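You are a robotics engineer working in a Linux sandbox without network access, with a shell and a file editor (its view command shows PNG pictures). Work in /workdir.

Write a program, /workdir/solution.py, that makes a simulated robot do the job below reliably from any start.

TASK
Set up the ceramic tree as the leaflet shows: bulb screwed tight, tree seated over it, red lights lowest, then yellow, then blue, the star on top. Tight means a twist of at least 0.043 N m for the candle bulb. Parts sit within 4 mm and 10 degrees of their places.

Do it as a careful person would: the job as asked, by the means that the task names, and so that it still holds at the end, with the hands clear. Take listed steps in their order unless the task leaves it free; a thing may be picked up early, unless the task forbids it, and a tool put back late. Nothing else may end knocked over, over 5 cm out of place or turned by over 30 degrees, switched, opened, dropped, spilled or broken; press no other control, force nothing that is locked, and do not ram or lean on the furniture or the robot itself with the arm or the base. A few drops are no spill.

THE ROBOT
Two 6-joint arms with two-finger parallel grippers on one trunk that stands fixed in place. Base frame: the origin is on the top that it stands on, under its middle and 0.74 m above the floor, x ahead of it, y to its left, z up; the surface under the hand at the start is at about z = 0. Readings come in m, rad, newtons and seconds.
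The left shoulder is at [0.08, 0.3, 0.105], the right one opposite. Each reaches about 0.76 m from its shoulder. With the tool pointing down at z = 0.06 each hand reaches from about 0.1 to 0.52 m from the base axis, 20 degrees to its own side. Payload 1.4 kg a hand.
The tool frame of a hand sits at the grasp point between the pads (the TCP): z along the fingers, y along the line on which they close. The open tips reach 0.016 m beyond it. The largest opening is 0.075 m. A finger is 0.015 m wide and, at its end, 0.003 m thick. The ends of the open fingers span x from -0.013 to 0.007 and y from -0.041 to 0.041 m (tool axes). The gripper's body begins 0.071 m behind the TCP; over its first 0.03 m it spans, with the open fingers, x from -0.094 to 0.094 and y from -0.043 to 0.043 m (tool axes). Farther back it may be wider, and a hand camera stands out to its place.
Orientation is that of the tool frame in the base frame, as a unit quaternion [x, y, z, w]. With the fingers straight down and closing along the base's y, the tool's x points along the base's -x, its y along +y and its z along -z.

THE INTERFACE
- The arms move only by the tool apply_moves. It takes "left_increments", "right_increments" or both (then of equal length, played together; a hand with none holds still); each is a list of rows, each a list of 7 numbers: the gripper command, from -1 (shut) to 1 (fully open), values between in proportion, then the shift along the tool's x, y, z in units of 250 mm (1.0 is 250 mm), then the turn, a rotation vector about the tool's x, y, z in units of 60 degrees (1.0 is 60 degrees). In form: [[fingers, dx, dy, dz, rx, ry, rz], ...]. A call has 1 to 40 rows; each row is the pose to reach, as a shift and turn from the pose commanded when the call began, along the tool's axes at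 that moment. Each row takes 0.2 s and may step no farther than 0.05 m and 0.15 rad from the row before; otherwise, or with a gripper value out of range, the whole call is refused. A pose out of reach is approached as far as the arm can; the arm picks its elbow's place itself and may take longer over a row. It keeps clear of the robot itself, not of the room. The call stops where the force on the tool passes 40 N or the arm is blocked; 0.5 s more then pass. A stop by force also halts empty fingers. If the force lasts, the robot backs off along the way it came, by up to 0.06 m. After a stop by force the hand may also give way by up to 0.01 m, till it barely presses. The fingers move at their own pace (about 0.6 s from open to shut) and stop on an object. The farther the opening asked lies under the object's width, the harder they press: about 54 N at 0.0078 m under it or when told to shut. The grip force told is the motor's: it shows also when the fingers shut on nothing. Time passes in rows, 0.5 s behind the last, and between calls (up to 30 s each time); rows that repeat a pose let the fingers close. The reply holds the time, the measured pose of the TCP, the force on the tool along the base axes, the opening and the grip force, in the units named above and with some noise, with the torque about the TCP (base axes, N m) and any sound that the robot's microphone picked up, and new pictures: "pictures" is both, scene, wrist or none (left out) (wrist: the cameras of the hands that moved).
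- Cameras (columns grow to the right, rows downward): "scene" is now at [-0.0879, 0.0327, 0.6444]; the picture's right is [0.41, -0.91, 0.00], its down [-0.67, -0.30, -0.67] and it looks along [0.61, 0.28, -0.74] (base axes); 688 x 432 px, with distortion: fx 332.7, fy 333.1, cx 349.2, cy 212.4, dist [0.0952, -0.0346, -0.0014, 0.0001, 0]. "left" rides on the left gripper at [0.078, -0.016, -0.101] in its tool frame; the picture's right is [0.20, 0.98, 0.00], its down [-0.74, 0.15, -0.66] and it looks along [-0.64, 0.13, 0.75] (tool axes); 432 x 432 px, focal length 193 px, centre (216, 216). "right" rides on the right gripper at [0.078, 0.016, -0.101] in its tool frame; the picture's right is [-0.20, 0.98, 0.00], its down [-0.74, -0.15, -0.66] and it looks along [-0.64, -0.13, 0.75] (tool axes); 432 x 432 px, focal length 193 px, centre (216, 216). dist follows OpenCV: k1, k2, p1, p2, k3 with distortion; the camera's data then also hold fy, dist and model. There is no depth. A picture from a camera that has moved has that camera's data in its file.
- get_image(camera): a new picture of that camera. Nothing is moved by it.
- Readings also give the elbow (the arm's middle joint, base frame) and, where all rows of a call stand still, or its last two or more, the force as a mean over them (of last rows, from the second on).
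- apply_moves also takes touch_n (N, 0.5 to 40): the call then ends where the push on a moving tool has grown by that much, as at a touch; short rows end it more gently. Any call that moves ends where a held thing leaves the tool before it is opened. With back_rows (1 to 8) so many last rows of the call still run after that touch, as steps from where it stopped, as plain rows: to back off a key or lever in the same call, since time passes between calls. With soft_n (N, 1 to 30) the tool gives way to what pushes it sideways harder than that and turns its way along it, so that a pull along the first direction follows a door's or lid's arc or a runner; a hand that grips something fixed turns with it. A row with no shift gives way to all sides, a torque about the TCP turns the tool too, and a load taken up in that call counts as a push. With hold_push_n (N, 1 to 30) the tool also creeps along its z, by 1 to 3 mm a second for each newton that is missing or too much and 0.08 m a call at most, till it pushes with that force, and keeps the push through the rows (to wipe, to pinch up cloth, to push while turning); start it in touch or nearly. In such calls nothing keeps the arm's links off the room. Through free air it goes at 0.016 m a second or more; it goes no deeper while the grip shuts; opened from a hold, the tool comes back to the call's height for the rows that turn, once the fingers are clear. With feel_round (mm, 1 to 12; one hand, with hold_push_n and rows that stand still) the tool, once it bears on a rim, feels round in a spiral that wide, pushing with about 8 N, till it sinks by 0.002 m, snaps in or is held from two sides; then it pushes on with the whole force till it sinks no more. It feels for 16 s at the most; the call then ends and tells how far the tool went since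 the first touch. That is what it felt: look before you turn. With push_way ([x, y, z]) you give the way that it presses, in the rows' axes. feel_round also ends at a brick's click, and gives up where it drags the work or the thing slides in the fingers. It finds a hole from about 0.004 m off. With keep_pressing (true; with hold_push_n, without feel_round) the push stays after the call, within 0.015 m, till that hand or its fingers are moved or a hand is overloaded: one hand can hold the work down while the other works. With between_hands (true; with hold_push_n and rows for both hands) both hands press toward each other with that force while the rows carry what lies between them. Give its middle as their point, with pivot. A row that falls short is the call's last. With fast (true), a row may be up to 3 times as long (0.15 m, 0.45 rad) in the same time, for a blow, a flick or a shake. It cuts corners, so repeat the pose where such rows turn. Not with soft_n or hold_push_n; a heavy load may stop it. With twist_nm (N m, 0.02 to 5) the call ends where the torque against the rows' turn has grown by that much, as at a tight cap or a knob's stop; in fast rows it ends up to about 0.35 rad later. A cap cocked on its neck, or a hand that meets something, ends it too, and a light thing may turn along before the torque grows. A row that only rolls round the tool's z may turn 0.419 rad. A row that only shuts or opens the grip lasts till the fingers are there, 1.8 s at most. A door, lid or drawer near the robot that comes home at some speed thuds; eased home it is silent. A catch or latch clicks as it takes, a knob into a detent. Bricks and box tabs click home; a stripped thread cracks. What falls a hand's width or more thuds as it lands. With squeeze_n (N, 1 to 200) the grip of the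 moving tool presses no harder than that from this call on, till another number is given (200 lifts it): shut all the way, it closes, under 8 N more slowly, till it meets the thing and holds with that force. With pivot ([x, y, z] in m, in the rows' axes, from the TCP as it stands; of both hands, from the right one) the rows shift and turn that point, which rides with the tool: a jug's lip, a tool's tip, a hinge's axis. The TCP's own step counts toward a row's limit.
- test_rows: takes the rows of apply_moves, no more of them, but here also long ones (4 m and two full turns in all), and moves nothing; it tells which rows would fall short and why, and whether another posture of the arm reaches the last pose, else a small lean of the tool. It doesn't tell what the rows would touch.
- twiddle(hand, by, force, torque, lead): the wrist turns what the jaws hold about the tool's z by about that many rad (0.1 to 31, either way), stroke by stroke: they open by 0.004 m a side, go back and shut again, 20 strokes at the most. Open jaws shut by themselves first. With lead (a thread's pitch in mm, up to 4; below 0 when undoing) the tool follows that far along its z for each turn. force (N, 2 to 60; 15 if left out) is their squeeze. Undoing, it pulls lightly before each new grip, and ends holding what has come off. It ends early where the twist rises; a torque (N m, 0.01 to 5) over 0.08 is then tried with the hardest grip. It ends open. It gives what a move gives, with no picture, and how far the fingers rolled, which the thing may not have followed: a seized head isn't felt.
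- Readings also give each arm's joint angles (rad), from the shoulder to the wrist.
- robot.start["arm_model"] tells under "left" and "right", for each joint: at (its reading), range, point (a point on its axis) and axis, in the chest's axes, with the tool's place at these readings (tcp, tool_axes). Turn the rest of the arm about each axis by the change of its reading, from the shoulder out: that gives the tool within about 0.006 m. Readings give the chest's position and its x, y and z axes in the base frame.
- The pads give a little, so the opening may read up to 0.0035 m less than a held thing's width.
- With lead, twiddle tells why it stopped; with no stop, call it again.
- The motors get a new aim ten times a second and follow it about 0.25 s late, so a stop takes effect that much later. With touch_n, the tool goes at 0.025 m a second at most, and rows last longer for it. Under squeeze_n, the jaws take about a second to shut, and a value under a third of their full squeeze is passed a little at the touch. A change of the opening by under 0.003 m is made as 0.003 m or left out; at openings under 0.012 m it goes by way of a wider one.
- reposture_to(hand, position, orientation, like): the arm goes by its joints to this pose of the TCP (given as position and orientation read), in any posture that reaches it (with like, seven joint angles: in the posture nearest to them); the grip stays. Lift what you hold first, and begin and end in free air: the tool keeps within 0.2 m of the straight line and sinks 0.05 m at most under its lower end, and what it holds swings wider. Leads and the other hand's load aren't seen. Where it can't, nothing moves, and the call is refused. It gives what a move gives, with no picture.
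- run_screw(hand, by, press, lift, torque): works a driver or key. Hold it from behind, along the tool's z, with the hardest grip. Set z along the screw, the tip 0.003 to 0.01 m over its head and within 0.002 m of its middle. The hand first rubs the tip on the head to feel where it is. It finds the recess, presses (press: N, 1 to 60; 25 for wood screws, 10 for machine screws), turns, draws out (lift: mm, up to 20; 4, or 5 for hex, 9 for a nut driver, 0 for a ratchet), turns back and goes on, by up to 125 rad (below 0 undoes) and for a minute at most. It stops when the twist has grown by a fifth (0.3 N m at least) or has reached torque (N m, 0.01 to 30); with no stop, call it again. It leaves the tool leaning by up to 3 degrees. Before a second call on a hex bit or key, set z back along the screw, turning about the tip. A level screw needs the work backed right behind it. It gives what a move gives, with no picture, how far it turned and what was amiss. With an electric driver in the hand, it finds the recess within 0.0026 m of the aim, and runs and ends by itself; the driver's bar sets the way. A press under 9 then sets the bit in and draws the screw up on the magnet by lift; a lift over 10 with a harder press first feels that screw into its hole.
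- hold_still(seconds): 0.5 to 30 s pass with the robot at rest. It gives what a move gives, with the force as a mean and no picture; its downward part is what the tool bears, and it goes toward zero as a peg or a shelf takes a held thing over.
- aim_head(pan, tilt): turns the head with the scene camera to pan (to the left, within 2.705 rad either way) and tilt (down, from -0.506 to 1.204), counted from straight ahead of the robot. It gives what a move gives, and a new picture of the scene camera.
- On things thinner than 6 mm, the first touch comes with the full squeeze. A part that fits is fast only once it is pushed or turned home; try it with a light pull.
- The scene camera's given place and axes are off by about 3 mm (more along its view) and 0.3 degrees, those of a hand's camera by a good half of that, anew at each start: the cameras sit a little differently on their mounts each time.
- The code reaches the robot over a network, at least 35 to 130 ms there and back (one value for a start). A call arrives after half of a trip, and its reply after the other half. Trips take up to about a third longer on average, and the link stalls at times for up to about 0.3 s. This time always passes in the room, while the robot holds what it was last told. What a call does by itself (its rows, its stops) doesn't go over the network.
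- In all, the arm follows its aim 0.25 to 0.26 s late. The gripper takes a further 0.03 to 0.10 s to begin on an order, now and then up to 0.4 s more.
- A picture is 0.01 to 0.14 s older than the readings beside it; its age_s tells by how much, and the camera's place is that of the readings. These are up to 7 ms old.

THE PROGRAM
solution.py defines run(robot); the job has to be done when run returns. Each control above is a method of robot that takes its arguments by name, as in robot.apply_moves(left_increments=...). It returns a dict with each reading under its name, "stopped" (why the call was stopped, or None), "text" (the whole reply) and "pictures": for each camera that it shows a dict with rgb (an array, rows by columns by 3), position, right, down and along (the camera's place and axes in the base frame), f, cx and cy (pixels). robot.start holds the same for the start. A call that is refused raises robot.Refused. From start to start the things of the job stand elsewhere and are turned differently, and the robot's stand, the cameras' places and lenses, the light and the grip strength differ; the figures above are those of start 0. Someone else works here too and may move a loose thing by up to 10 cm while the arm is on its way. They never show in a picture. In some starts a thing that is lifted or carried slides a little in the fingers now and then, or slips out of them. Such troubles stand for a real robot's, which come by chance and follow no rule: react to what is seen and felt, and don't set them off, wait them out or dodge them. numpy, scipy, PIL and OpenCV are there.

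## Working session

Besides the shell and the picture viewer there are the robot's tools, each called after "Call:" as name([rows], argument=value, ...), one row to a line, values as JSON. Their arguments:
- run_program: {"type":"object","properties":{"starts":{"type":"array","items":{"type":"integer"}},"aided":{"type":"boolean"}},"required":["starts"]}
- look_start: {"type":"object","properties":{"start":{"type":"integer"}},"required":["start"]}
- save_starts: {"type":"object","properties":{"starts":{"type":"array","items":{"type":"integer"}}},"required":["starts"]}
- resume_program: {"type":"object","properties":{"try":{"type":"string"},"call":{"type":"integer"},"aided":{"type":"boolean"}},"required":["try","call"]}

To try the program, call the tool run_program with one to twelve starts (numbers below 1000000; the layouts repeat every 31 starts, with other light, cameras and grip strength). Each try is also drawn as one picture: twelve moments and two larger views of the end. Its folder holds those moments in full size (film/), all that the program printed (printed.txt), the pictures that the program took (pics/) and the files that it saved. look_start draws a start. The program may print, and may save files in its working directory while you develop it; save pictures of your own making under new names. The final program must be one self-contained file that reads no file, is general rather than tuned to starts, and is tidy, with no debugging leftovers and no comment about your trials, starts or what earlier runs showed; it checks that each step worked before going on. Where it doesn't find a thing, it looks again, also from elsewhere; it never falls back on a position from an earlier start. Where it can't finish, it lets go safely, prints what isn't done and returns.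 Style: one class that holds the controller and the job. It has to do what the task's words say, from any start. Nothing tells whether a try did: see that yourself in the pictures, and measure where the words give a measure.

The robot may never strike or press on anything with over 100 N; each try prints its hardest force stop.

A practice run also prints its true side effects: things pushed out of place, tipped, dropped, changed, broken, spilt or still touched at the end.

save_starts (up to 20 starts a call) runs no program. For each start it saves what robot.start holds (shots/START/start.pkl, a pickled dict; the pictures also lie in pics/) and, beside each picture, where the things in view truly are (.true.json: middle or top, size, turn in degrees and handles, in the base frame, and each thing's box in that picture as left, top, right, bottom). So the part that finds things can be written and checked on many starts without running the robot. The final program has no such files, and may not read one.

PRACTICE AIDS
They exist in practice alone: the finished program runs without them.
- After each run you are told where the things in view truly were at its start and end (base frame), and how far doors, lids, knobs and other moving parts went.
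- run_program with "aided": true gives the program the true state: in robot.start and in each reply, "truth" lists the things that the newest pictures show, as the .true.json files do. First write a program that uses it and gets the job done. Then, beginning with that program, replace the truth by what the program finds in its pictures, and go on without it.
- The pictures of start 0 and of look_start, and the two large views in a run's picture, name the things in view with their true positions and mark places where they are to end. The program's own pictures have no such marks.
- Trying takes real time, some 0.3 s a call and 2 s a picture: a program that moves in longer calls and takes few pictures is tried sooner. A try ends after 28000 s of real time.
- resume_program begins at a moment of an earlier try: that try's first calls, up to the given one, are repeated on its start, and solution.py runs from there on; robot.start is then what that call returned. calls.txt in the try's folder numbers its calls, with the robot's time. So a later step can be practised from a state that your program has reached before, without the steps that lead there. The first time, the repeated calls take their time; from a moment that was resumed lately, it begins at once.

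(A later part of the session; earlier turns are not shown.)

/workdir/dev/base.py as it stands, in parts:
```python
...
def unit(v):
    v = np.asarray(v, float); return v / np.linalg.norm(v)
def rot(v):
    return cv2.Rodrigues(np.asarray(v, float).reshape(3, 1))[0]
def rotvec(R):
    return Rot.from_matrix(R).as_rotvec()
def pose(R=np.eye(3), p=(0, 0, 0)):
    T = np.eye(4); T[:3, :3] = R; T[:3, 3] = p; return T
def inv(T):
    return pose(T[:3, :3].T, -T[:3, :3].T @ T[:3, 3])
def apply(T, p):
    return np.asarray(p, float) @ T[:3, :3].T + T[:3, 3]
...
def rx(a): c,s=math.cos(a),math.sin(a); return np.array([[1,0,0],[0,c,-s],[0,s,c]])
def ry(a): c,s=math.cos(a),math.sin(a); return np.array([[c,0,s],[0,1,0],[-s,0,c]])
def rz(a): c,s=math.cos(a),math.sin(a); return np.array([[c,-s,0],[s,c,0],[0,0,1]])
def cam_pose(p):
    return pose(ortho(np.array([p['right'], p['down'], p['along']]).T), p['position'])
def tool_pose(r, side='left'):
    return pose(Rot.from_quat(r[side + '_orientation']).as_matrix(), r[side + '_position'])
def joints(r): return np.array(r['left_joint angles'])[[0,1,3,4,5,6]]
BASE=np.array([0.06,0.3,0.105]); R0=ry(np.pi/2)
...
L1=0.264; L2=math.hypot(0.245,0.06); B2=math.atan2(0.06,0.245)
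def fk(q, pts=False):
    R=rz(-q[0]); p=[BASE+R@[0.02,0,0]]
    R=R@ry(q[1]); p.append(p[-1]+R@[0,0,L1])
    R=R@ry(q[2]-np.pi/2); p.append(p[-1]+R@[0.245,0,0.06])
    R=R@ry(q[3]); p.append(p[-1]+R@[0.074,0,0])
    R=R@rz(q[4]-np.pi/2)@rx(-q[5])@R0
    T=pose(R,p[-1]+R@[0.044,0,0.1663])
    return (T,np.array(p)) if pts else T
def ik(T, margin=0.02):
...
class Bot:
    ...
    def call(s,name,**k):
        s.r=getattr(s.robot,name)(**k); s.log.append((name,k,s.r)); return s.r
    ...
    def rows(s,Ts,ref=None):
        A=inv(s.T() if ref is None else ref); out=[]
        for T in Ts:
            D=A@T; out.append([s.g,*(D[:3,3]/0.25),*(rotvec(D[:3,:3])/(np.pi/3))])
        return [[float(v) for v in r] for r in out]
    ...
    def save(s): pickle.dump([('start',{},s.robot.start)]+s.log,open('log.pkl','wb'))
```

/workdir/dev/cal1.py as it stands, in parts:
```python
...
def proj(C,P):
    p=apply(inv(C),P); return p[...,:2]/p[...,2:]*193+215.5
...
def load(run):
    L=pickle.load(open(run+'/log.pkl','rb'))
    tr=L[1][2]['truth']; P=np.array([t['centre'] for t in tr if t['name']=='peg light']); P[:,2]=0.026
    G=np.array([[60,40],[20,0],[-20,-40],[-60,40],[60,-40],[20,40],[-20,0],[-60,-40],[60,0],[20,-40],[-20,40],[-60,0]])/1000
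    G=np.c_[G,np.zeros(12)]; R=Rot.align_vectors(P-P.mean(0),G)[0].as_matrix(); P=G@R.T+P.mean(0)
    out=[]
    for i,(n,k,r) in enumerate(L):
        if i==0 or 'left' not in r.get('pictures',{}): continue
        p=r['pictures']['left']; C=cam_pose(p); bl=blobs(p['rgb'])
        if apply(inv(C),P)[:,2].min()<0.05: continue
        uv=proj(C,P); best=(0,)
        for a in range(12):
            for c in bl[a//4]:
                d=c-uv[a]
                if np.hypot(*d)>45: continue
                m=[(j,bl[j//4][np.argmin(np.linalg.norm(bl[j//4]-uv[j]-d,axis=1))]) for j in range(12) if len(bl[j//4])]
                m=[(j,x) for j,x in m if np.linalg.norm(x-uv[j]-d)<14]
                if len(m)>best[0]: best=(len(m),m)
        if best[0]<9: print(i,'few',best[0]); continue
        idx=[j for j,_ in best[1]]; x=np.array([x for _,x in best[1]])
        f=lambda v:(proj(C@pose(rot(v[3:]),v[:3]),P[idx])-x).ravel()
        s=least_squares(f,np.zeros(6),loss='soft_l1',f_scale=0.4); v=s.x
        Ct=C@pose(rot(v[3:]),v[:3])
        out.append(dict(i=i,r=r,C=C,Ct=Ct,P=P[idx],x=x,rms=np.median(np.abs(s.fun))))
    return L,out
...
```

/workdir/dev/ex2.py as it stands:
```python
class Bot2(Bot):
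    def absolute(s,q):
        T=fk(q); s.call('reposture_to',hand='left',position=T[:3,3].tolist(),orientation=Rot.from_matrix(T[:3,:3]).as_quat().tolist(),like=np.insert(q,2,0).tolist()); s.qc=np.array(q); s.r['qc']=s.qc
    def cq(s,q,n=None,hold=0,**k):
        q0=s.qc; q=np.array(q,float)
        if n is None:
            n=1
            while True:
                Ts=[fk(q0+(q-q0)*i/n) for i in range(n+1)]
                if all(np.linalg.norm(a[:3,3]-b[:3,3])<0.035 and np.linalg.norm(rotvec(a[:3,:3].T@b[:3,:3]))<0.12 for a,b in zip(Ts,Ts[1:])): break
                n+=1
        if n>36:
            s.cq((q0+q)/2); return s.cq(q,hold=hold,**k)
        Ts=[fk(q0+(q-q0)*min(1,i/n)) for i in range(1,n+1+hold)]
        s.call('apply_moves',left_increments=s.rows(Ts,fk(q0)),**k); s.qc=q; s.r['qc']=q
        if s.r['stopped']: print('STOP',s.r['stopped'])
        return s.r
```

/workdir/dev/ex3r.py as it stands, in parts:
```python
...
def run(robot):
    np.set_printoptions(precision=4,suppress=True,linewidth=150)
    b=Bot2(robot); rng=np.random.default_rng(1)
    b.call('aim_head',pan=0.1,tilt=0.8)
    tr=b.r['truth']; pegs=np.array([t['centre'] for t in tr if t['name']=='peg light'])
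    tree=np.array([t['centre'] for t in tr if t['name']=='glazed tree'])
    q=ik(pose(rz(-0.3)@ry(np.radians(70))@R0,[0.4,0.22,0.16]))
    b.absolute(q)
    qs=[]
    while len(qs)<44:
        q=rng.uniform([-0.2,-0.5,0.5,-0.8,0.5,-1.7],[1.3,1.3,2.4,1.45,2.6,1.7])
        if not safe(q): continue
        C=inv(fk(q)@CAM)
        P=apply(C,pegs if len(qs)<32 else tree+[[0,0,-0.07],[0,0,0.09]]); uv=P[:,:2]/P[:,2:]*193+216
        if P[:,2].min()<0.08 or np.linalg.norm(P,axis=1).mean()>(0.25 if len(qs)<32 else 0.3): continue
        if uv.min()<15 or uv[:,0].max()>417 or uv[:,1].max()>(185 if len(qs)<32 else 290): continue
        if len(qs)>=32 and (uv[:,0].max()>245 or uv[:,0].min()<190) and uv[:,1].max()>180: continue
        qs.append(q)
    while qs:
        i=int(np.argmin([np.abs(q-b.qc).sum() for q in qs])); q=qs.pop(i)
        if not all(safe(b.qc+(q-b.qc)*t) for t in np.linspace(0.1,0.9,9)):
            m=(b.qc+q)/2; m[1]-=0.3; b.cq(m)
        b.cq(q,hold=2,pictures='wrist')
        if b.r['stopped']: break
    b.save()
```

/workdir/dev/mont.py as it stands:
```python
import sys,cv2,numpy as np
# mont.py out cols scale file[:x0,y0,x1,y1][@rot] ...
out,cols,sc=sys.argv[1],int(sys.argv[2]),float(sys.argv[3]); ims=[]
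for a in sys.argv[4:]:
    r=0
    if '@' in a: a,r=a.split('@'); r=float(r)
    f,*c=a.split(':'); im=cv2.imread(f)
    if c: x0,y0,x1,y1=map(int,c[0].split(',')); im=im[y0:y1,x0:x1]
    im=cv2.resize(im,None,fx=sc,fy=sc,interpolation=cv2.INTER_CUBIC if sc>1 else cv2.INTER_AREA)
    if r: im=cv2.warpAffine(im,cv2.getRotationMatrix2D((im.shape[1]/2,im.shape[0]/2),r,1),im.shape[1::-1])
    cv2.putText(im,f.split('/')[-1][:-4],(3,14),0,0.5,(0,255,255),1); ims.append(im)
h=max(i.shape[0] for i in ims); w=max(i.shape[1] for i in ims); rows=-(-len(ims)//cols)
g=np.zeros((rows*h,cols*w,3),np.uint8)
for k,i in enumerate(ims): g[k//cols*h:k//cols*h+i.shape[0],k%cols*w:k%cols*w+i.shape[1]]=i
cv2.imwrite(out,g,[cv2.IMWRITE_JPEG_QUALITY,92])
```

```bash
cd /workdir; cat > dev/cal2.py <<'E'
import sys; sys.path.insert(0,'dev')
from cal1 import *
def frames(q):
    R=rz(-q[0]); ax=[np.array([0,0,-1.])]; p=[BASE,BASE+R@[0.02,0,0]]; y=R[:,1]
    R=R@ry(q[1]); p.append(p[-1]+R@[0,0,L1])
    R=R@ry(q[2]-np.pi/2); p.append(p[-1]+R@[0.245,0,0.06])
    R=R@ry(q[3]); p.append(p[-1]+R@[0.074,0,0]); z=R[:,2]
    R=R@rz(q[4]-np.pi/2)@rx(-q[5])@R0; p.append(p[-1])
    return np.array(ax+[y,y,y,z,-R[:,2]]),np.array(p),R
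def grav(q):
    ax,p,R=frames(q)
    ms=[(1,1.2,(p[1]+p[2])/2),(2,0.9,(p[2]+p[3])/2),(3,0.45,(p[3]+p[4])/2),(4,0.35,p[4]+R[:,2]*0.02),(5,0.6,p[4]+R@[0.01,0,0.08])]
    return np.array([sum(ax[j]@np.cross(c-p[j],[0,0,-9.81*m]) for k,m,c in ms if k>=j) for j in range(6)])
if __name__=='__main__':
  for run in sys.argv[1:]:
    L,out=load(run)
    for o in out:
        o['T']=o['C']@inv(inv(tool_pose(L[0][2]))@cam_pose(L[0][2]['pictures']['left'])); o['q']=ik(o['T'],-1); o['g']=grav(o['q']); o['X']=inv(o['T'])@o['C']
        o['dir']=np.sign(o['q']-joints(L[o['i']-1][2]))
    def model(v,o):
        dq=v['off']+v['k']*o['g']*[0,.1,.2,.5,1,10]+v['b']*np.tanh(o['g']/0.05)+v['d']*o['dir']+v['s']*(o['q']-[0.6,0,1.8,0.9,1.57,0])
        T=fk(o['q']+dq)
        g=T[2,:3]
        return pose(rot(v['base'][3:]),v['base'][:3])@T@pose(rot(v['m'][3:]+v['sag'][0]*np.cross(g,[0,0,1])),v['m'][:3]+v['sag'][1]*g*[1,1,0])@o['X']
    for names in (['m'],['off'],['m','off'],['m','off','k'],['m','off','b'],['m','off','d'],['m','off','s'],['m','off','sag'],['m','off','base'],['m','off','k','b'],['m','off','k','b','d'],['m','off','k','b','d','s','base']):
        def un(x):
            v={n:np.zeros(6) for n in ('m','off','k','b','d','s','sag','base')}
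            for i,n in enumerate(names): v[n]=x[6*i:6*i+6]
            return v
        f=lambda x:np.concatenate([(proj(model(un(x),o),o['P'])-o['x']).ravel() for o in out]+[x*20])
        s=least_squares(f,np.zeros(6*len(names)),loss='soft_l1',f_scale=0.5)
        print(names,'%.1f med %.2f'%(s.cost,np.median(np.abs(s.fun))))
        if len(names) in (2,5):
            for n in names: print('   ',n,un(s.x)[n]*1000)
E
python3 dev/cal2.py runs/006_start8 runs/006_start11
```

```text
38 few 2
['m'] 1722.4 med 4.22
['off'] 447.6 med 1.12
['m', 'off'] 313.3 med 0.85
    m [ -3.0   3.8   3.7  15.5  22.4  11.2]
    off [-23.7 -14.3  26.6   2.7 -24.8 -11.4]
['m', 'off', 'k'] 201.0 med 0.64
['m', 'off', 'b'] 274.0 med 0.78
['m', 'off', 'd'] 253.0 med 0.71
['m', 'off', 's'] 184.7 med 0.61
['m', 'off', 'sag'] 310.8 med 0.85
['m', 'off', 'base'] 118.8 med 0.44
['m', 'off', 'k', 'b'] 198.0 med 0.62
['m', 'off', 'k', 'b', 'd'] 166.7 med 0.57
    m [ -2.1   2.5   4.2   5.3   9.2  12.0]
    off [-20.3  11.5  -5.0  29.3 -20.0 -12.2]
    k [ -0.0 -22.3  -0.5  18.4  10.3 -41.0]
    b [ -0.0  11.5  -5.0   1.8  -1.5  18.4]
    d [ -2.1   0.5   0.2   0.4  -0.2  -0.8]
['m', 'off', 'k', 'b', 'd', 's', 'base'] 68.8 med 0.26
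['m'] 1190.0 med 2.90
['off'] 296.0 med 0.87
['m', 'off'] 191.2 med 0.60
    m [ -0.9  -1.0  -2.9   5.5  15.1 -18.8]
    off [-14.9  -7.1  15.0   5.0  -6.6  18.9]
['m', 'off', 'k'] 164.8 med 0.52
['m', 'off', 'b'] 176.1 med 0.57
['m', 'off', 'd'] 154.6 med 0.50
['m', 'off', 's'] 168.2 med 0.51
['m', 'off', 'sag'] 190.4 med 0.58
['m', 'off', 'base'] 138.8 med 0.43
['m', 'off', 'k', 'b'] 161.6 med 0.51
['m', 'off', 'k', 'b', 'd'] 123.1 med 0.39
    m [ -0.2  -1.1  -2.2   4.6   9.1 -17.5]
    off [-13.3   2.0  -9.4  18.4  -4.9  17.6]
    k [ -0.0  -1.5  16.1   7.4   6.2 -30.0]
    b [ -0.0   2.0  -9.4   1.4   1.1  11.3]
    d [ -2.0   0.1   0.2   0.0  -0.1   0.3]
['m', 'off', 'k', 'b', 'd', 's', 'base'] 82.0 med 0.26
```

```bash
cd /workdir; cat > /tmp/a.py <<'E'
import sys; sys.path.insert(0,'dev')
from cal2 import *
for run in sys.argv[1:]:
    L,out=load(run)
    for o in out:
        o['T']=o['C']@inv(inv(tool_pose(L[0][2]))@cam_pose(L[0][2]['pictures']['left'])); o['q']=ik(o['T'],-1); o['g']=grav(o['q']); o['X']=inv(o['T'])@o['C']
        o['dir']=np.sign(o['q']-joints(L[o['i']-1][2]))
    N=dict(m=6,off=6,k=6,b=6,d=6,s=6,base=6,cam=3,w=3,mr=3,d1=1,k1=1,s2=6)
    def model(v,o):
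        dq=v['off']+(v['k']+v['k1'])*o['g']*[0,.1,.2,.5,1,10]+v['b']*np.tanh(o['g']/0.05)+v['d']*o['dir']+v['s']*(o['q']-[0.6,0,1.8,0.9,1.57,0])+v['s2']*(o['q']-[0.6,0,1.8,0.9,1.57,0])**2
        dq[0]+=v['d1'][0]*o['dir'][0]
        T=fk(o['q']+dq); T[:3,:3]=rot(v['w'])@T[:3,:3]
        return pose(rot(v['base'][3:]),v['base'][:3])@T@pose(rot(v['m'][3:]+v['mr']),v['m'][:3])@o['X']
    for names in (['off','base','d1'],['m','base','d1'],['off','w','d1'],['m','w','d1'],['m','off','w','d1'],['m','off','base','d1'],['m','off','cam','d1'],['m','off','s','s2','d1'],['m','off','base','d1','cam','b']):
        def un(x):
            v={n:np.zeros(N[n]) for n in N}; i=0
            for n in names: v[n]=x[i:i+N[n]]; i+=N[n]
            return v
        def f(x):
            v=un(x)
            return np.concatenate([((proj(model(v,o),o['P'])-215.5)*(1+v['cam'][2])+215.5+v['cam'][:2]*193-o['x']).ravel() for o in out]+[x*20])
        s=least_squares(f,np.zeros(sum(N[n] for n in names)),loss='soft_l1',f_scale=0.5)
        print(names,'%.1f med %.2f'%(s.cost,np.median(np.abs(s.fun))))
        if len(names)>3:
            print('   ',*[n+str(un(s.x)[n]*1000) for n in names])
E
python3 /tmp/a.py runs/006_start8 runs/006_start11
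```

```text
38 few 2
['off', 'base', 'd1'] 269.6 med 0.77
['m', 'base', 'd1'] 766.0 med 1.40
['off', 'w', 'd1'] 413.9 med 1.02
['m', 'w', 'd1'] 725.2 med 1.65
['m', 'off', 'w', 'd1'] 244.4 med 0.67
    m[ -3.8   3.6   2.2  14.4  19.7  -9.8] off[-21.9  10.0   4.4  27.5 -31.5 -21.3] w[  2.1 -34.9  -3.1] d1[ -2.2]
['m', 'off', 'base', 'd1'] 82.9 med 0.31
    m[ -2.5   1.9   0.5  -1.0   2.9   7.3] off[ -3.8   0.2   8.4  33.8 -23.5  -7.4] base[ 10.0   1.9  -6.2  19.7  -8.9   1.1] d1[ -1.9]
['m', 'off', 'cam', 'd1'] 266.2 med 0.68
    m[ -5.2   3.8   4.7   1.5   9.8  10.6] off[-22.9 -11.2  24.5   4.1 -23.9 -10.8] cam[  6.1   6.7 -19.9] d1[ -2.4]
['m', 'off', 's', 's2', 'd1'] 155.2 med 0.50
    m[ -1.9   2.4   3.9   4.6   0.0  12.4] off[-19.0  22.4 -20.0  42.0 -19.0 -12.5] s[-12.7 -21.6  -7.0 -15.0  -8.0   0.7] s2[  2.8 -12.8   9.9 -12.5  -0.5   1.6] d1[ -1.8]
['m', 'off', 'base', 'd1', 'cam', 'b'] 75.6 med 0.28
    m[ -2.9   1.7   1.7  -0.3   1.5   7.7] off[ -3.5  -0.2   5.3  29.9 -23.6  -7.8] base[  9.8   2.2  -4.9  19.6  -7.6   0.9] d1[ -1.9] cam[ -2.7  -0.5  -5.5] b[ -0.0  -0.2   5.3   1.6   0.6   1.2]
['off', 'base', 'd1'] 249.3 med 0.71
['m', 'base', 'd1'] 364.2 med 0.95
['off', 'w', 'd1'] 279.9 med 0.86
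['m', 'w', 'd1'] 385.3 med 1.02
['m', 'off', 'w', 'd1'] 138.9 med 0.45
    m[ -0.7  -0.8  -4.2   6.6  11.1 -31.5] off[-14.2   7.7   2.4  17.7 -12.2  13.9] w[  5.1 -21.9  -5.5] d1[ -2.1]
['m', 'off', 'base', 'd1'] 95.2 med 0.29
    m[ -0.0  -1.1  -4.7   3.1   4.6 -20.3] off[ -4.4  12.9   0.9  19.7  -8.2  20.5] base[  5.2   1.4  -6.1  16.5 -18.5   2.9] d1[ -2.1]
['m', 'off', 'cam', 'd1'] 148.2 med 0.48
    m[ -1.3  -0.1  -4.4  -0.1  -1.5 -18.6] off[-15.0  -1.9   9.9   8.2  -6.9  18.7] cam[  5.2  11.2  -8.3] d1[ -2.0]
['m', 'off', 's', 's2', 'd1'] 121.0 med 0.41
    m[  0.2  -1.1  -1.1   5.4   2.2 -17.7] off[-12.8  13.6 -19.9  38.8  -3.9  17.8] s[ -5.7  -3.5   0.0 -11.4 -12.5   2.7] s2[ -3.0 -12.0   9.1 -12.1  -3.5  -0.5] d1[ -2.1]
['m', 'off', 'base', 'd1', 'cam', 'b'] 87.2 med 0.27
    m[ -0.6  -1.0  -4.1   3.3   2.6 -20.3] off[ -4.0   5.8   2.4  15.4  -7.7  20.4] base[  5.2   1.3  -4.6  13.0 -18.6   2.6] d1[ -2.1] cam[ -1.0   2.2  -4.1] b[ -0.0   5.8   2.4   1.6   1.3  -1.9]
```

```bash
cd /workdir; cat > /tmp/a.py <<'E'
import sys; sys.path.insert(0,'dev')
from cal1 import *
ims=[]
for run in ('runs/006_start8','runs/006_start11'):
    L=pickle.load(open(run+'/log.pkl','rb'))
    tr=np.array([t['centre'] for t in L[1][2]['truth'] if t['name']=='glazed tree'])[0]
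    c=[]
    for i,(n,k,r) in enumerate(L):
        if i==0 or 'left' not in r.get('pictures',{}): continue
        p=r['pictures']['left']; C=cam_pose(p); d=tr-C[:3,3]
        if np.linalg.norm(d)>0.31: continue
        z=unit(d); x=unit(np.cross(z,[0,0,1])); R=np.c_[x,np.cross(z,x),z]
        f=np.linalg.norm(d)*2000
        H=np.array([[f,0,170],[0,f,210],[0,0,1]])@R.T@C[:3,:3]@np.linalg.inv(K)
        im=cv2.warpPerspective(p['rgb'][...,::-1].copy(),H,(340,440),flags=cv2.INTER_CUBIC)
        cv2.putText(im,'%d %.2f'%(i,np.linalg.norm(d)),(3,14),0,0.5,(0,255,255),1); c.append((np.linalg.norm(d),im))
    ims+=[i for _,i in sorted(c,key=lambda t:t[0])[:5]]
cv2.imwrite('my/m.jpg',np.vstack([np.hstack(ims[:5]),np.hstack(ims[5:])]))
E
python3 /tmp/a.py
```

```text
(no output)
```

View /workdir/my/m.jpg

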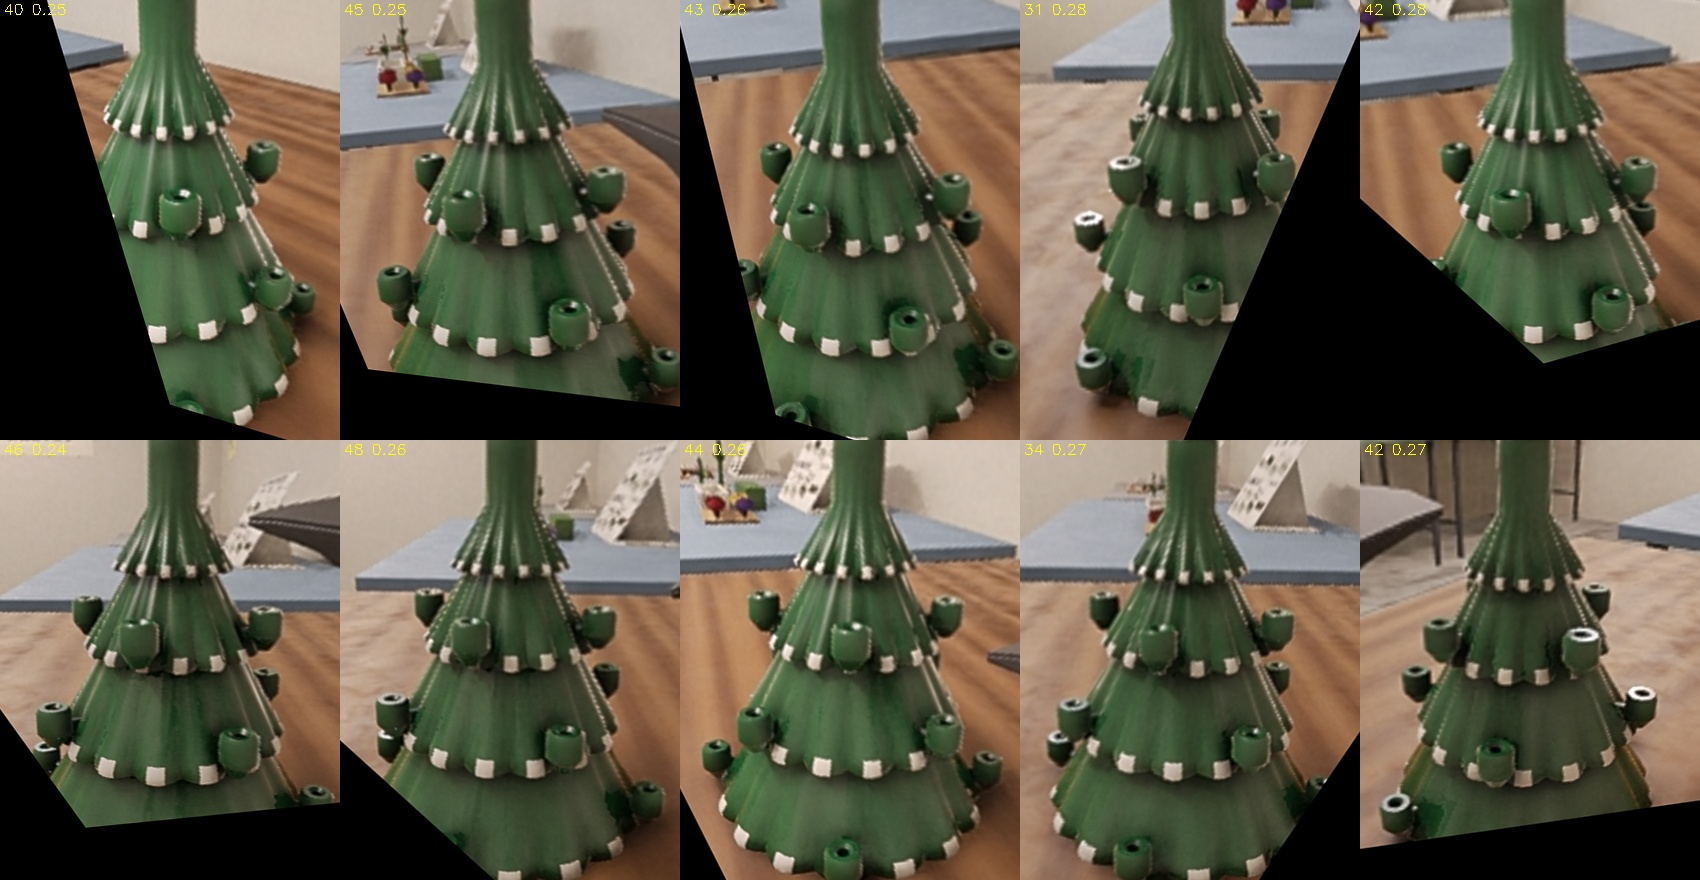

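```bash
cd /workdir; cat > dev/cal3.py <<'E'
import sys; sys.path.insert(0,'dev')
from cal2 import *
def calib(run):
    L,out=load(run)
    X=inv(tool_pose(L[0][2]))@cam_pose(L[0][2]['pictures']['left'])
    def model(x,C):
        q=ik(C@inv(X),-1)
        return pose(rot(x[3:6]),x[:3])@fk(q+x[6:12])@pose(rot(x[15:18]),x[12:15])@X
    s=least_squares(lambda x:np.concatenate([(proj(model(x,o['C']),o['P'])-o['x']).ravel() for o in out]+[x*20]),np.zeros(18),loss='soft_l1',f_scale=0.5)
    V=[]
    for i,(n,k,r) in enumerate(L):
        if i==0 or 'left' not in r.get('pictures',{}): continue
        p=r['pictures']['left']; V.append(dict(i=i,rgb=p['rgb'],C=model(s.x,cam_pose(p)),r=r,truth={t['name']:t for t in L[1][2]['truth']},run=run))
        for o in out:
            if o['i']==i: V[-1]['Cb']=o['Ct']
    return V
if __name__=='__main__':
    V=calib('runs/006_start8')+calib('runs/006_start11'); pickle.dump(V,open('my/V.pkl','wb'))
E
python3 dev/cal3.py; cat > /tmp/a.py <<'E'
import sys; sys.path.insert(0,'dev')
from cal1 import *
V=pickle.load(open('my/V.pkl','rb'))
def sect(v,c,w,h,s,step=10,key='C',z0=-10):
    c=np.array([c[0],c[1],0]); d=c-v[key][:3,3]; x=unit(np.cross(d,[0,0,1]))
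    a,b=np.meshgrid(np.arange(-w*s,w*s)/s,np.arange(h*s,z0*s,-1)/s)
    uv=proj(v[key],c+a[...,None]*x/1000+b[...,None]*np.array([0,0,.001])).astype(np.float32)
    im=cv2.remap(v['rgb'][...,::-1].copy(),uv[...,0],uv[...,1],cv2.INTER_CUBIC)
    for z in range(0,h,step):
        cv2.putText(im,str(z),(0,(h-z)*s+3),0,0.35,(0,255,255),1)
        for u in range(-w//step*step,w,step): cv2.circle(im,((u+w)*s,(h-z)*s),1,(0,0,255) if u==0 else (0,255,255),-1)
    return im
g=lambda run,i:[v for v in V if v['run'].endswith(run) and v['i']==i][0]
if __name__=='__main__':
  ims=[sect(v,v['truth']['glazed tree']['centre'],90,200,4) for v in (g('t11',42),g('t11',34))]
  print([v['C'][:3,3]*1000 for v in (g('t11',42),g('t11',34))])
  cv2.imwrite('my/m.jpg',np.hstack(ims))
E
python3 /tmp/a.py; cp /tmp/a.py dev/sect.py
```

```text
38 few 2
[array([552.5, -68.8, 205.9]), array([496.6, 102.2, 182.0])]
```

View /workdir/my/m.jpg

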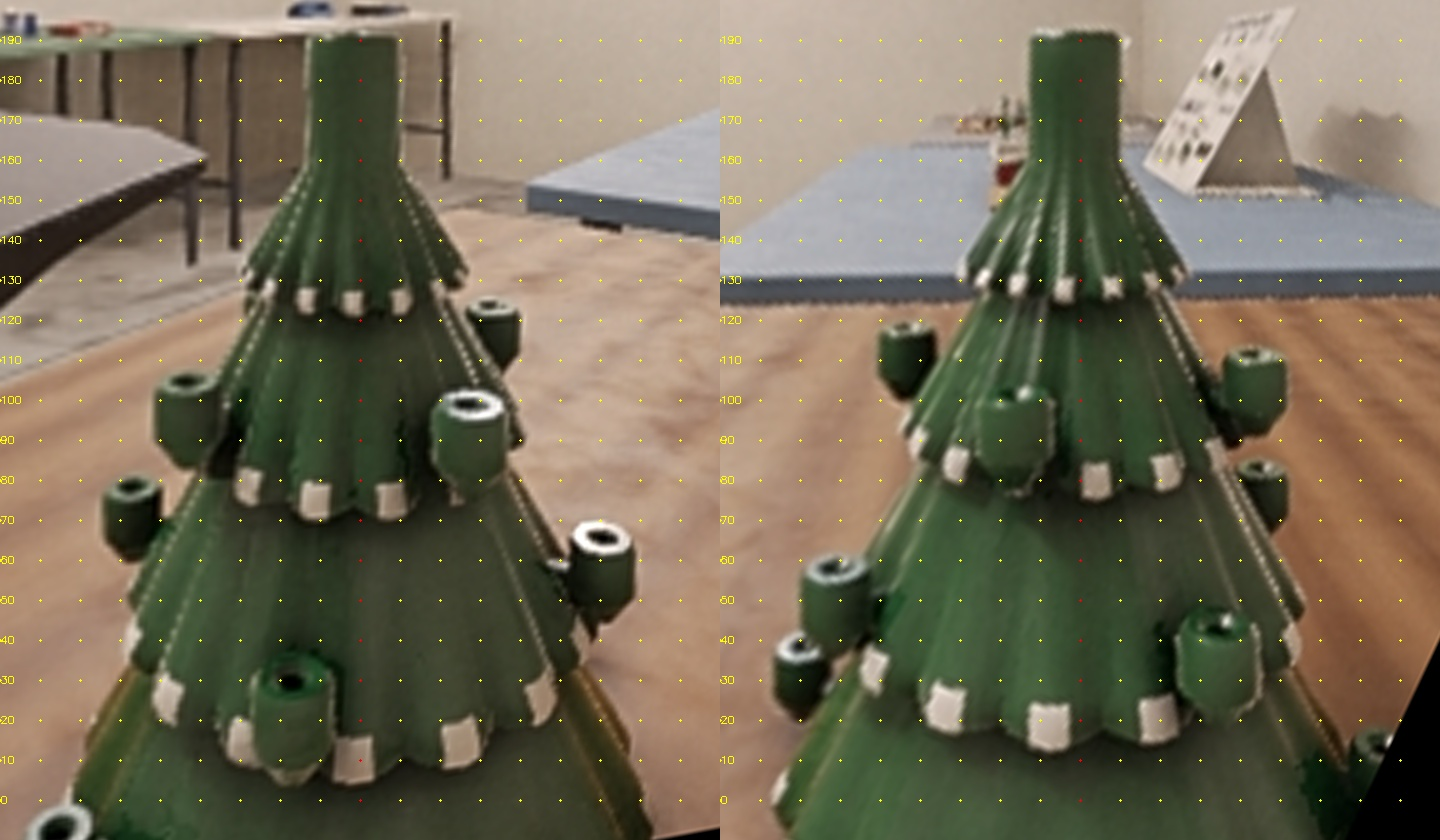

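```bash
cd /workdir; cat > /tmp/a.py <<'E'
import sys; sys.path.insert(0,'dev')
from cal1 import *
L=pickle.load(open('runs/004_start8/log.pkl','rb'))
ims=[]
for i in (0,3,5,9,10,12):
    r=L[i][2]; p=r['pictures']['scene']; T=tool_pose(r); C=inv(cam_pose(p))
    Ks=np.array([[p['f'],0,p['cx']],[0,p['fy'],p['cy']],[0,0,1]])
    pr=lambda P:cv2.projectPoints(apply(C@T,P),np.zeros(3),np.zeros(3),Ks,p['dist'])[0][:,0]
    c=pr([[0,0,-0.06]])[0].astype(int)-60
    im=cv2.resize(p['rgb'][c[1]:c[1]+120,c[0]:c[0]+120,::-1],None,fx=4,fy=4,interpolation=cv2.INTER_CUBIC)
    im=(255*(im/255)**0.6).astype(np.uint8)
    for P,col in (([0,0,0],(0,0,255)),([0.078,-0.016,-0.101],(0,255,0)),([-0.044,0,-0.166],(255,0,0)),([-0.044,0,-0.071],(255,255,0))):
        cv2.circle(im,tuple(((pr([P])[0]-c)*4).astype(int).tolist()),4,col,-1)
    ims.append(im)
cv2.imwrite('my/m.jpg',np.vstack([np.hstack(ims[:3]),np.hstack(ims[3:])]))
E
python3 /tmp/a.py; ls runs/004_start8/film
```

```text
00_0s.png
01_1s.png
02_7s.png
03_8s.png
04_10s.png
05_11s.png
06_14s.png
07_21s.png
08_23s.png
09_25s.png
10_28s.png
11_28s.png
```

View /workdir/my/m.jpg

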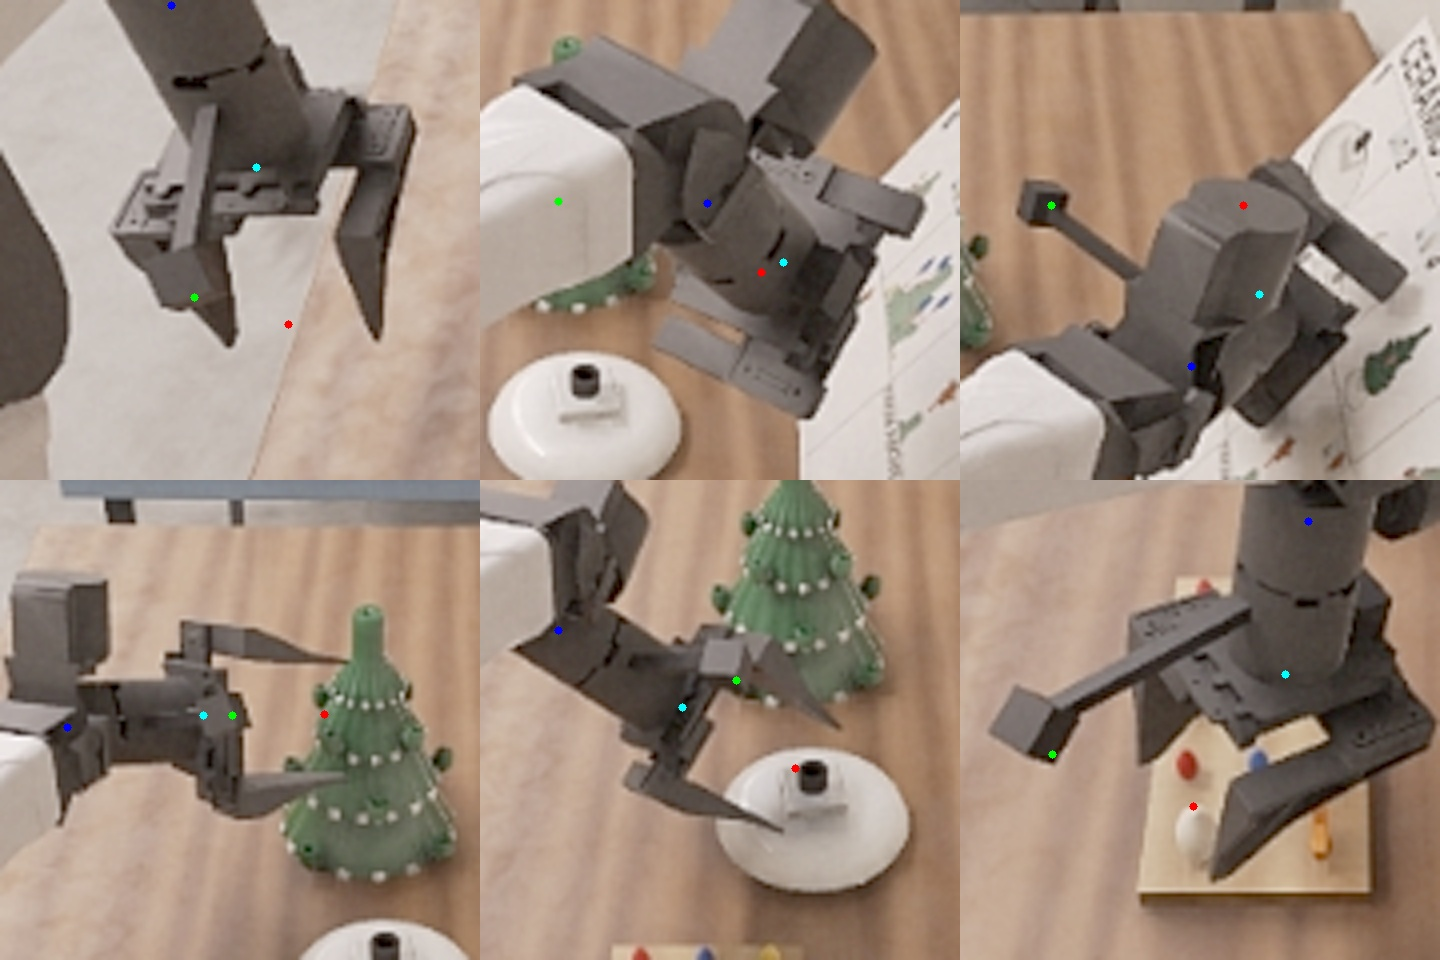

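```bash
cd /workdir; cat > dev/ex4.py <<'E'
XB=np.array([10.0,1.9,-6.2,19.7,-8.9,1.1])/1000; XO=np.array([-3.8,0.2,8.4,33.8,-23.5,-7.4])/1000; XM=np.array([-2.5,1.9,0.5,-1.0,2.9,7.3])/1000
def true_fk(q): return pose(rot(XB[3:]),XB[:3])@fk(q+XO)@pose(rot(XM[3:]),XM[:3])
def true_ik(T):
    q=ik(inv(pose(rot(XB[3:]),XB[:3]))@T@inv(pose(rot(XM[3:]),XM[:3])),-0.05)
    return q-XO
def aim(p,az,pitch): return pose(rz(np.radians(az))@ry(np.radians(pitch))@R0,p)
class Bot3(Bot2):
    def to(s,T,**k): return s.cq(true_ik(T),**k)
    def lin(s,T,step=0.01,**k):
        A=true_fk(s.qc); v=rotvec(A[:3,:3].T@T[:3,:3]); d=T[:3,3]-A[:3,3]
        n=min(38,max(1,int(np.ceil(max(np.linalg.norm(d)/step,np.linalg.norm(v)/0.06)))))
        qs=[true_ik(pose(A[:3,:3]@rot(v*i/n),A[:3,3]+d*i/n)) for i in range(1,n+1)]
        s.call('apply_moves',left_increments=s.rows([fk(q) for q in qs+qs[-1:]*2],fk(s.qc)),**k); s.qc=qs[-1]; s.r['qc']=s.qc
        if s.r['stopped']: print('STOP',s.r['stopped']); s.qc=joints(s.r)
    def grip(s,w,**k):
        s.g=w/0.0375-1; s.cq(s.qc,n=1,hold=3,**k)
    def say(s,tag,name=None,near=None):
        T=true_fk(joints(s.r)); t=[t for t in s.r.get('truth',[]) if t['name']==name]
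        t=min(t,key=lambda t:np.linalg.norm(t['centre']-T[:3,3])) if t else None
        print(len(s.log),tag,T[:3,3].round(4),s.r['left_contact_force'],s.r['left_torque'],s.r['left_grip_width'],s.r['left_finger_force'],t and (t['centre'],t['yaw'],t['tilt']),[l for l in s.r['text'].split('\n') if not l.startswith(('left','right','chest','head','time'))])
E
cat > dev/ex4r.py <<'E'
def run(robot):
    np.set_printoptions(precision=4,suppress=True,linewidth=150)
    b=Bot3(robot)
    b.call('aim_head',pan=0.1,tilt=0.8)
    b.absolute(ik(aim([0.4,0.22,0.16],-20,70)))
    for name,p,az,pi,w in (('peg light',[0.419,0.0965,0.025],-30,55,0.03),('candle bulb',[0.254,0.086,0.031],-45,55,0.04),('tree star',[0.254,0.021,0.044],0,50,0.025)):
        p=np.array(p); b.g=w/0.0375-1
        b.to(aim(p+[0,0,0.06],az,pi),pictures='wrist')
        b.lin(aim(p,az,pi),pictures='wrist'); b.say('at',name)
        b.grip(0,squeeze_n=15,pictures='wrist'); b.say('grip',name)
        b.lin(aim(p+[0,0,0.02],az,pi),step=0.004,pictures='wrist'); b.say('up',name)
        b.lin(aim(p+[0,0,0.08],az,pi),pictures='wrist'); b.say('up',name)
        b.lin(aim(p+[0,0,0.015],az,pi),pictures='wrist'); b.say('down',name)
        b.lin(aim(p,az,pi),step=0.003,pictures='wrist'); b.say('in',name)
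        b.grip(w,pictures='wrist'); b.say('open',name)
        b.lin(aim(p+[0,0,0.08],az,pi))
    p=np.array([0.563,-0.011,0.052]); name='tree foot'; b.g=0.3
    b.to(aim([0.4,0.05,0.14],-20,55))
    b.to(aim(p+[0,0,0.05],-30,48),pictures='wrist')
    b.lin(aim(p,-30,48),pictures='wrist'); b.say('at',name)
    b.grip(0,squeeze_n=25,pictures='wrist'); b.say('grip',name)
    b.lin(aim(p+[0,0.02,0],-30,48),step=0.004,pictures='wrist'); b.say('drag',name)
    b.lin(aim(p+[-0.02,0.16,0],-30,48),step=0.008,pictures='wrist'); b.say('drag',name)
    b.lin(aim(p+[-0.02,0.16,0],15,48),step=0.008,pictures='wrist'); b.say('turn',name)
    b.lin(aim(p+[-0.02,0.16,0.02],15,48),step=0.004,pictures='wrist'); b.say('lift',name)
    b.lin(aim(p+[-0.02,0.16,0.0],15,48),step=0.004,pictures='wrist'); b.say('set',name)
    b.grip(0.05)
    b.lin(aim(p+[-0.06,0.16,0.08],15,48),pictures='both'); b.say('end',name)
    b.save()
E
cat dev/base.py dev/ex2.py dev/ex4.py dev/ex4r.py > solution.py
```

```text
(no output)
```

Call:
run_program(starts=[8], aided=true)

```text
start 8: the program ran to its end; ended at 88 s after 40 calls; force stops 0; side effects: none; picture: runs/007_start8/film.png
truly, at the start (base frame, m): tree foot middle [0.563, -0.011, 0.027], turned -172.0 degrees; glazed tree middle [0.762, 0.0, 0.094], turned -173.0 degrees; peg light middle [0.419, 0.097, 0.022], turned -180.0 degrees; peg light middle [0.379, 0.056, 0.022], turned -180.0 degrees; peg light middle [0.339, 0.016, 0.022], turned -180.0 degrees; peg light middle [0.299, 0.096, 0.022], turned -180.0 degrees; peg light middle [0.419, 0.017, 0.022], turned -180.0 degrees; peg light middle [0.379, 0.096, 0.022], turned -180.0 degrees; peg light middle [0.339, 0.056, 0.022], turned -180.0 degrees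; peg light middle [0.299, 0.016, 0.022], turned -180.0 degrees; peg light middle [0.419, 0.057, 0.022], turned -180.0 degrees; peg light middle [0.379, 0.016, 0.022], turned -180.0 degrees; peg light middle [0.339, 0.096, 0.022], turned -180.0 degrees; peg light middle [0.299, 0.056, 0.022], turned -180.0 degrees; tree star middle [0.254, 0.021, 0.035], turned -180.0 degrees; candle bulb middle [0.254, 0.086, 0.029], turned -180.0 degrees
truly, at the end (base frame, m): tree foot middle [0.537, 0.137, 0.027], turned -157.0 degrees; glazed tree middle [0.762, 0.0, 0.094], turned -173.0 degrees; peg light middle [0.416, 0.098, 0.022], turned -180.0 degrees; peg light middle [0.376, 0.058, 0.022], turned -179.0 degrees; peg light middle [0.337, 0.016, 0.022], turned 180.0 degrees; peg light middle [0.296, 0.096, 0.022], turned -178.0 degrees; peg light middle [0.417, 0.018, 0.022], turned -179.0 degrees; peg light middle [0.375, 0.098, 0.022], turned -179.0 degrees; peg light middle [0.336, 0.056, 0.022], turned -178.0 degrees; peg light middle [0.297, 0.016, 0.022], turned 179.0 degrees; peg light middle [0.416, 0.058, 0.022], turned -179.0 degrees; peg light middle [0.377, 0.018, 0.022], turned -179.0 degrees; peg light middle [0.336, 0.096, 0.022], turned -179.0 degrees; peg light middle [0.296, 0.056, 0.022], turned -178.0 degrees; tree star middle [0.252, 0.02, 0.035], turned 180.0 degrees; candle bulb middle [0.25, 0.084, 0.029], turned 179.0 degrees
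0403 0.0 ([0.251, 0.085, 0.029], -179.0, 0) []
14 grip [0.2552 0.084  0.0332] [0.1, 0.9, 1.0] [0.01, -0.03, -0.02] 0.0206 15.5 ([0.252, 0.087, 0.029], -180.0, 2) []
15 up [0.2535 0.0863 0.049 ] [0.2, 0.6, -2.0] [-0.03, 0.04, -0.01] 0.0206 15.8 ([0.25, 0.089, 0.044], -179.0, 2) []
16 up [0.2546 0.0859 0.1093] [0.1, -0.9, -0.4] [0.01, 0.01, 0.02] 0.0206 15.1 ([0.251, 0.089, 0.105], -180.0, 2) []
17 down [0.2528 0.0869 0.046 ] [0.4, 0.3, 1.3] [0.02, 0.02, -0.02] 0.0206 14.7 ([0.25, 0.09, 0.041], -179.0, 2) []
18 in [0.2547 0.0848 0.0332] [-0.5, 1.0, 1.7] [0.07, 0.04, -0.03] 0.0206 15.6 ([0.252, 0.087, 0.029], -180.0, 2) []
19 open [0.2544 0.0845 0.0332] [-0.4, 1.5, 0.4] [0.02, 0.03, -0.05] 0.0395 0.1 ([0.252, 0.087, 0.029], -179.0, 0) []
22 at [0.2543 0.0178 0.0458] [0.1, -0.3, 0.4] [0.02, 0.01, -0.06] 0.0248 0.1 ([0.252, 0.022, 0.035], -179.0, 0) []
23 grip [0.2546 0.0197 0.044 ] [0.2, -0.9, -0.3] [0.01, -0.03, 0.02] 0.0073 26.3 ([0.251, 0.019, 0.035], 180.0, 1) []
24 up [0.2539 0.0221 0.0614] [0.5, -0.2, 0.4] [-0.03, 0.0, 0.01] 0.0073 25.7 ([0.25, 0.021, 0.053], 180.0, 1) []
25 up [0.2525 0.0211 0.1222] [0.0, 0.2, -1.9] [-0.04, 0.0, 0.0] 0.0073 26.0 ([0.25, 0.021, 0.114], 180.0, 1) []
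26 down [0.254  0.0218 0.0607] [0.5, -0.4, 0.1] [0.02, 0.04, -0.01] 0.0073 25.6 ([0.251, 0.021, 0.052], 180.0, 1) []
27 in [0.2546 0.021  0.0464] [-0.4, -0.6, 0.7] [0.01, -0.04, 0.02] 0.0073 26.7 ([0.251, 0.02, 0.038], 180.0, 1) []
28 open [0.2547 0.0199 0.0464] [-0.4, -0.4, 0.4] [0.02, 0.05, 0.01] 0.0255 0.1 ([0.252, 0.02, 0.035], 180.0, 0) []
32 at [ 0.5644 -0.0127  0.0581] [2.2, -1.4, 2.5] [0.08, 0.1, 0.04] 0.0483 0.1 ([0.563, -0.011, 0.027], -172.0, 0) []
33 grip [ 0.5658 -0.0122  0.0582] [-1.6, 1.2, 1.0] [0.06, -0.03, 0.12] 0.0217 23.4 ([0.563, -0.011, 0.027], -172.0, 0) []
34 drag [ 0.5642 -0.0088  0.0585] [1.9, -3.9, 1.0] [0.2, -0.22, 0.16] 0.0217 23.9 ([0.561, -0.01, 0.027], -174.0, 0) []
35 drag [0.542  0.1164 0.0591] [5.1, -8.4, 0.3] [0.24, -0.11, 0.01] 0.021 22.1 ([0.54, 0.111, 0.027], 163.0, 0) []
36 turn [0.5509 0.135  0.0592] [-0.1, -0.9, -0.8] [0.02, -0.11, -0.23] 0.0217 26.9 ([0.55, 0.131, 0.027], -159.0, 0) []
37 lift [0.5389 0.1405 0.0609] [-0.5, -1.3, -4.7] [0.11, -0.11, -0.07] 0.0213 25.3 ([0.537, 0.137, 0.027], -157.0, 0) []
38 set [0.5392 0.1404 0.0602] [1.9, -3.1, 4.7] [0.09, 0.21, -0.05] 0.0213 26.2 ([0.537, 0.137, 0.027], -157.0, 0) []
40 end [0.5037 0.1506 0.129 ] [0.1, -0.7, -0.3] [0.02, -0.01, -0.01] 0.0504 0.0 ([0.537, 0.137, 0.027], -157.0, 0) []
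```

```bash
cd /workdir; head -8 runs/007_start8/printed.txt; P=runs/007_start8/pics; python3 dev/mont.py my/m.jpg 4 2.6 $P/004_left.png:135,130,295,290 $P/005_left.png:135,130,295,290 $P/007_left.png:135,130,295,290 $P/013_left.png:135,130,295,290 $P/016_left.png:135,130,295,290 $P/022_left.png:135,130,295,290 $P/025_left.png:135,130,295,290 $P/032_left.png:135,130,295,290
```

```text
4 at [0.4224 0.0942 0.0335] [0.6, 0.4, 2.9] [0.08, 0.07, 0.0] 0.0297 0.0 ([0.419, 0.097, 0.022], -180.0, 0) []
5 grip [0.4236 0.095  0.0334] [-1.3, 0.7, 2.4] [0.05, 0.05, -0.02] 0.0115 16.6 ([0.419, 0.098, 0.023], 179.0, 4) []
6 up [0.4208 0.097  0.0436] [0.3, 0.2, -1.5] [-0.07, -0.09, -0.02] 0.0115 16.9 ([0.416, 0.1, 0.032], 179.0, 4) []
7 up [0.4191 0.0968 0.1024] [1.2, -1.0, -1.4] [-0.02, -0.04, 0.01] 0.0115 17.3 ([0.413, 0.099, 0.09], 179.0, 5) []
8 down [0.4201 0.096  0.0435] [0.1, 0.1, 0.9] [0.02, -0.02, 0.01] 0.0115 17.3 ([0.415, 0.098, 0.033], 179.0, 5) []
9 in [0.4218 0.0962 0.0336] [0.4, -0.1, 3.6] [0.09, 0.04, 0.02] 0.0115 17.1 ([0.417, 0.098, 0.023], 179.0, 4) []
10 open [0.4222 0.0945 0.0337] [-1.7, 0.2, 2.7] [0.06, 0.05, 0.03] 0.0304 0.0 ([0.416, 0.098, 0.022], 179.0, 0) []
13 at [0.2552 0.0847 0.0334] [-0.1, 0.3, 1.5] [0.03, 0.01, 0.0] 0.0403 0.0 ([0.251, 0.085, 0.029], -179.0, 0) [][ WARN:0@0.029] global loadsave.cpp:275 findDecoder imread_('runs/007_start8/pics/013_left.png'): can't open/read file: check file path/integrity
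Traceback (most recent call last):
  File "/workdir/dev/mont.py", line 8, in <module>
    if c: x0,y0,x1,y1=map(int,c[0].split(',')); im=im[y0:y1,x0:x1]
                                                   ~~^^^^^^^^^^^^^
TypeError: 'NoneType' object is not subscriptable
```

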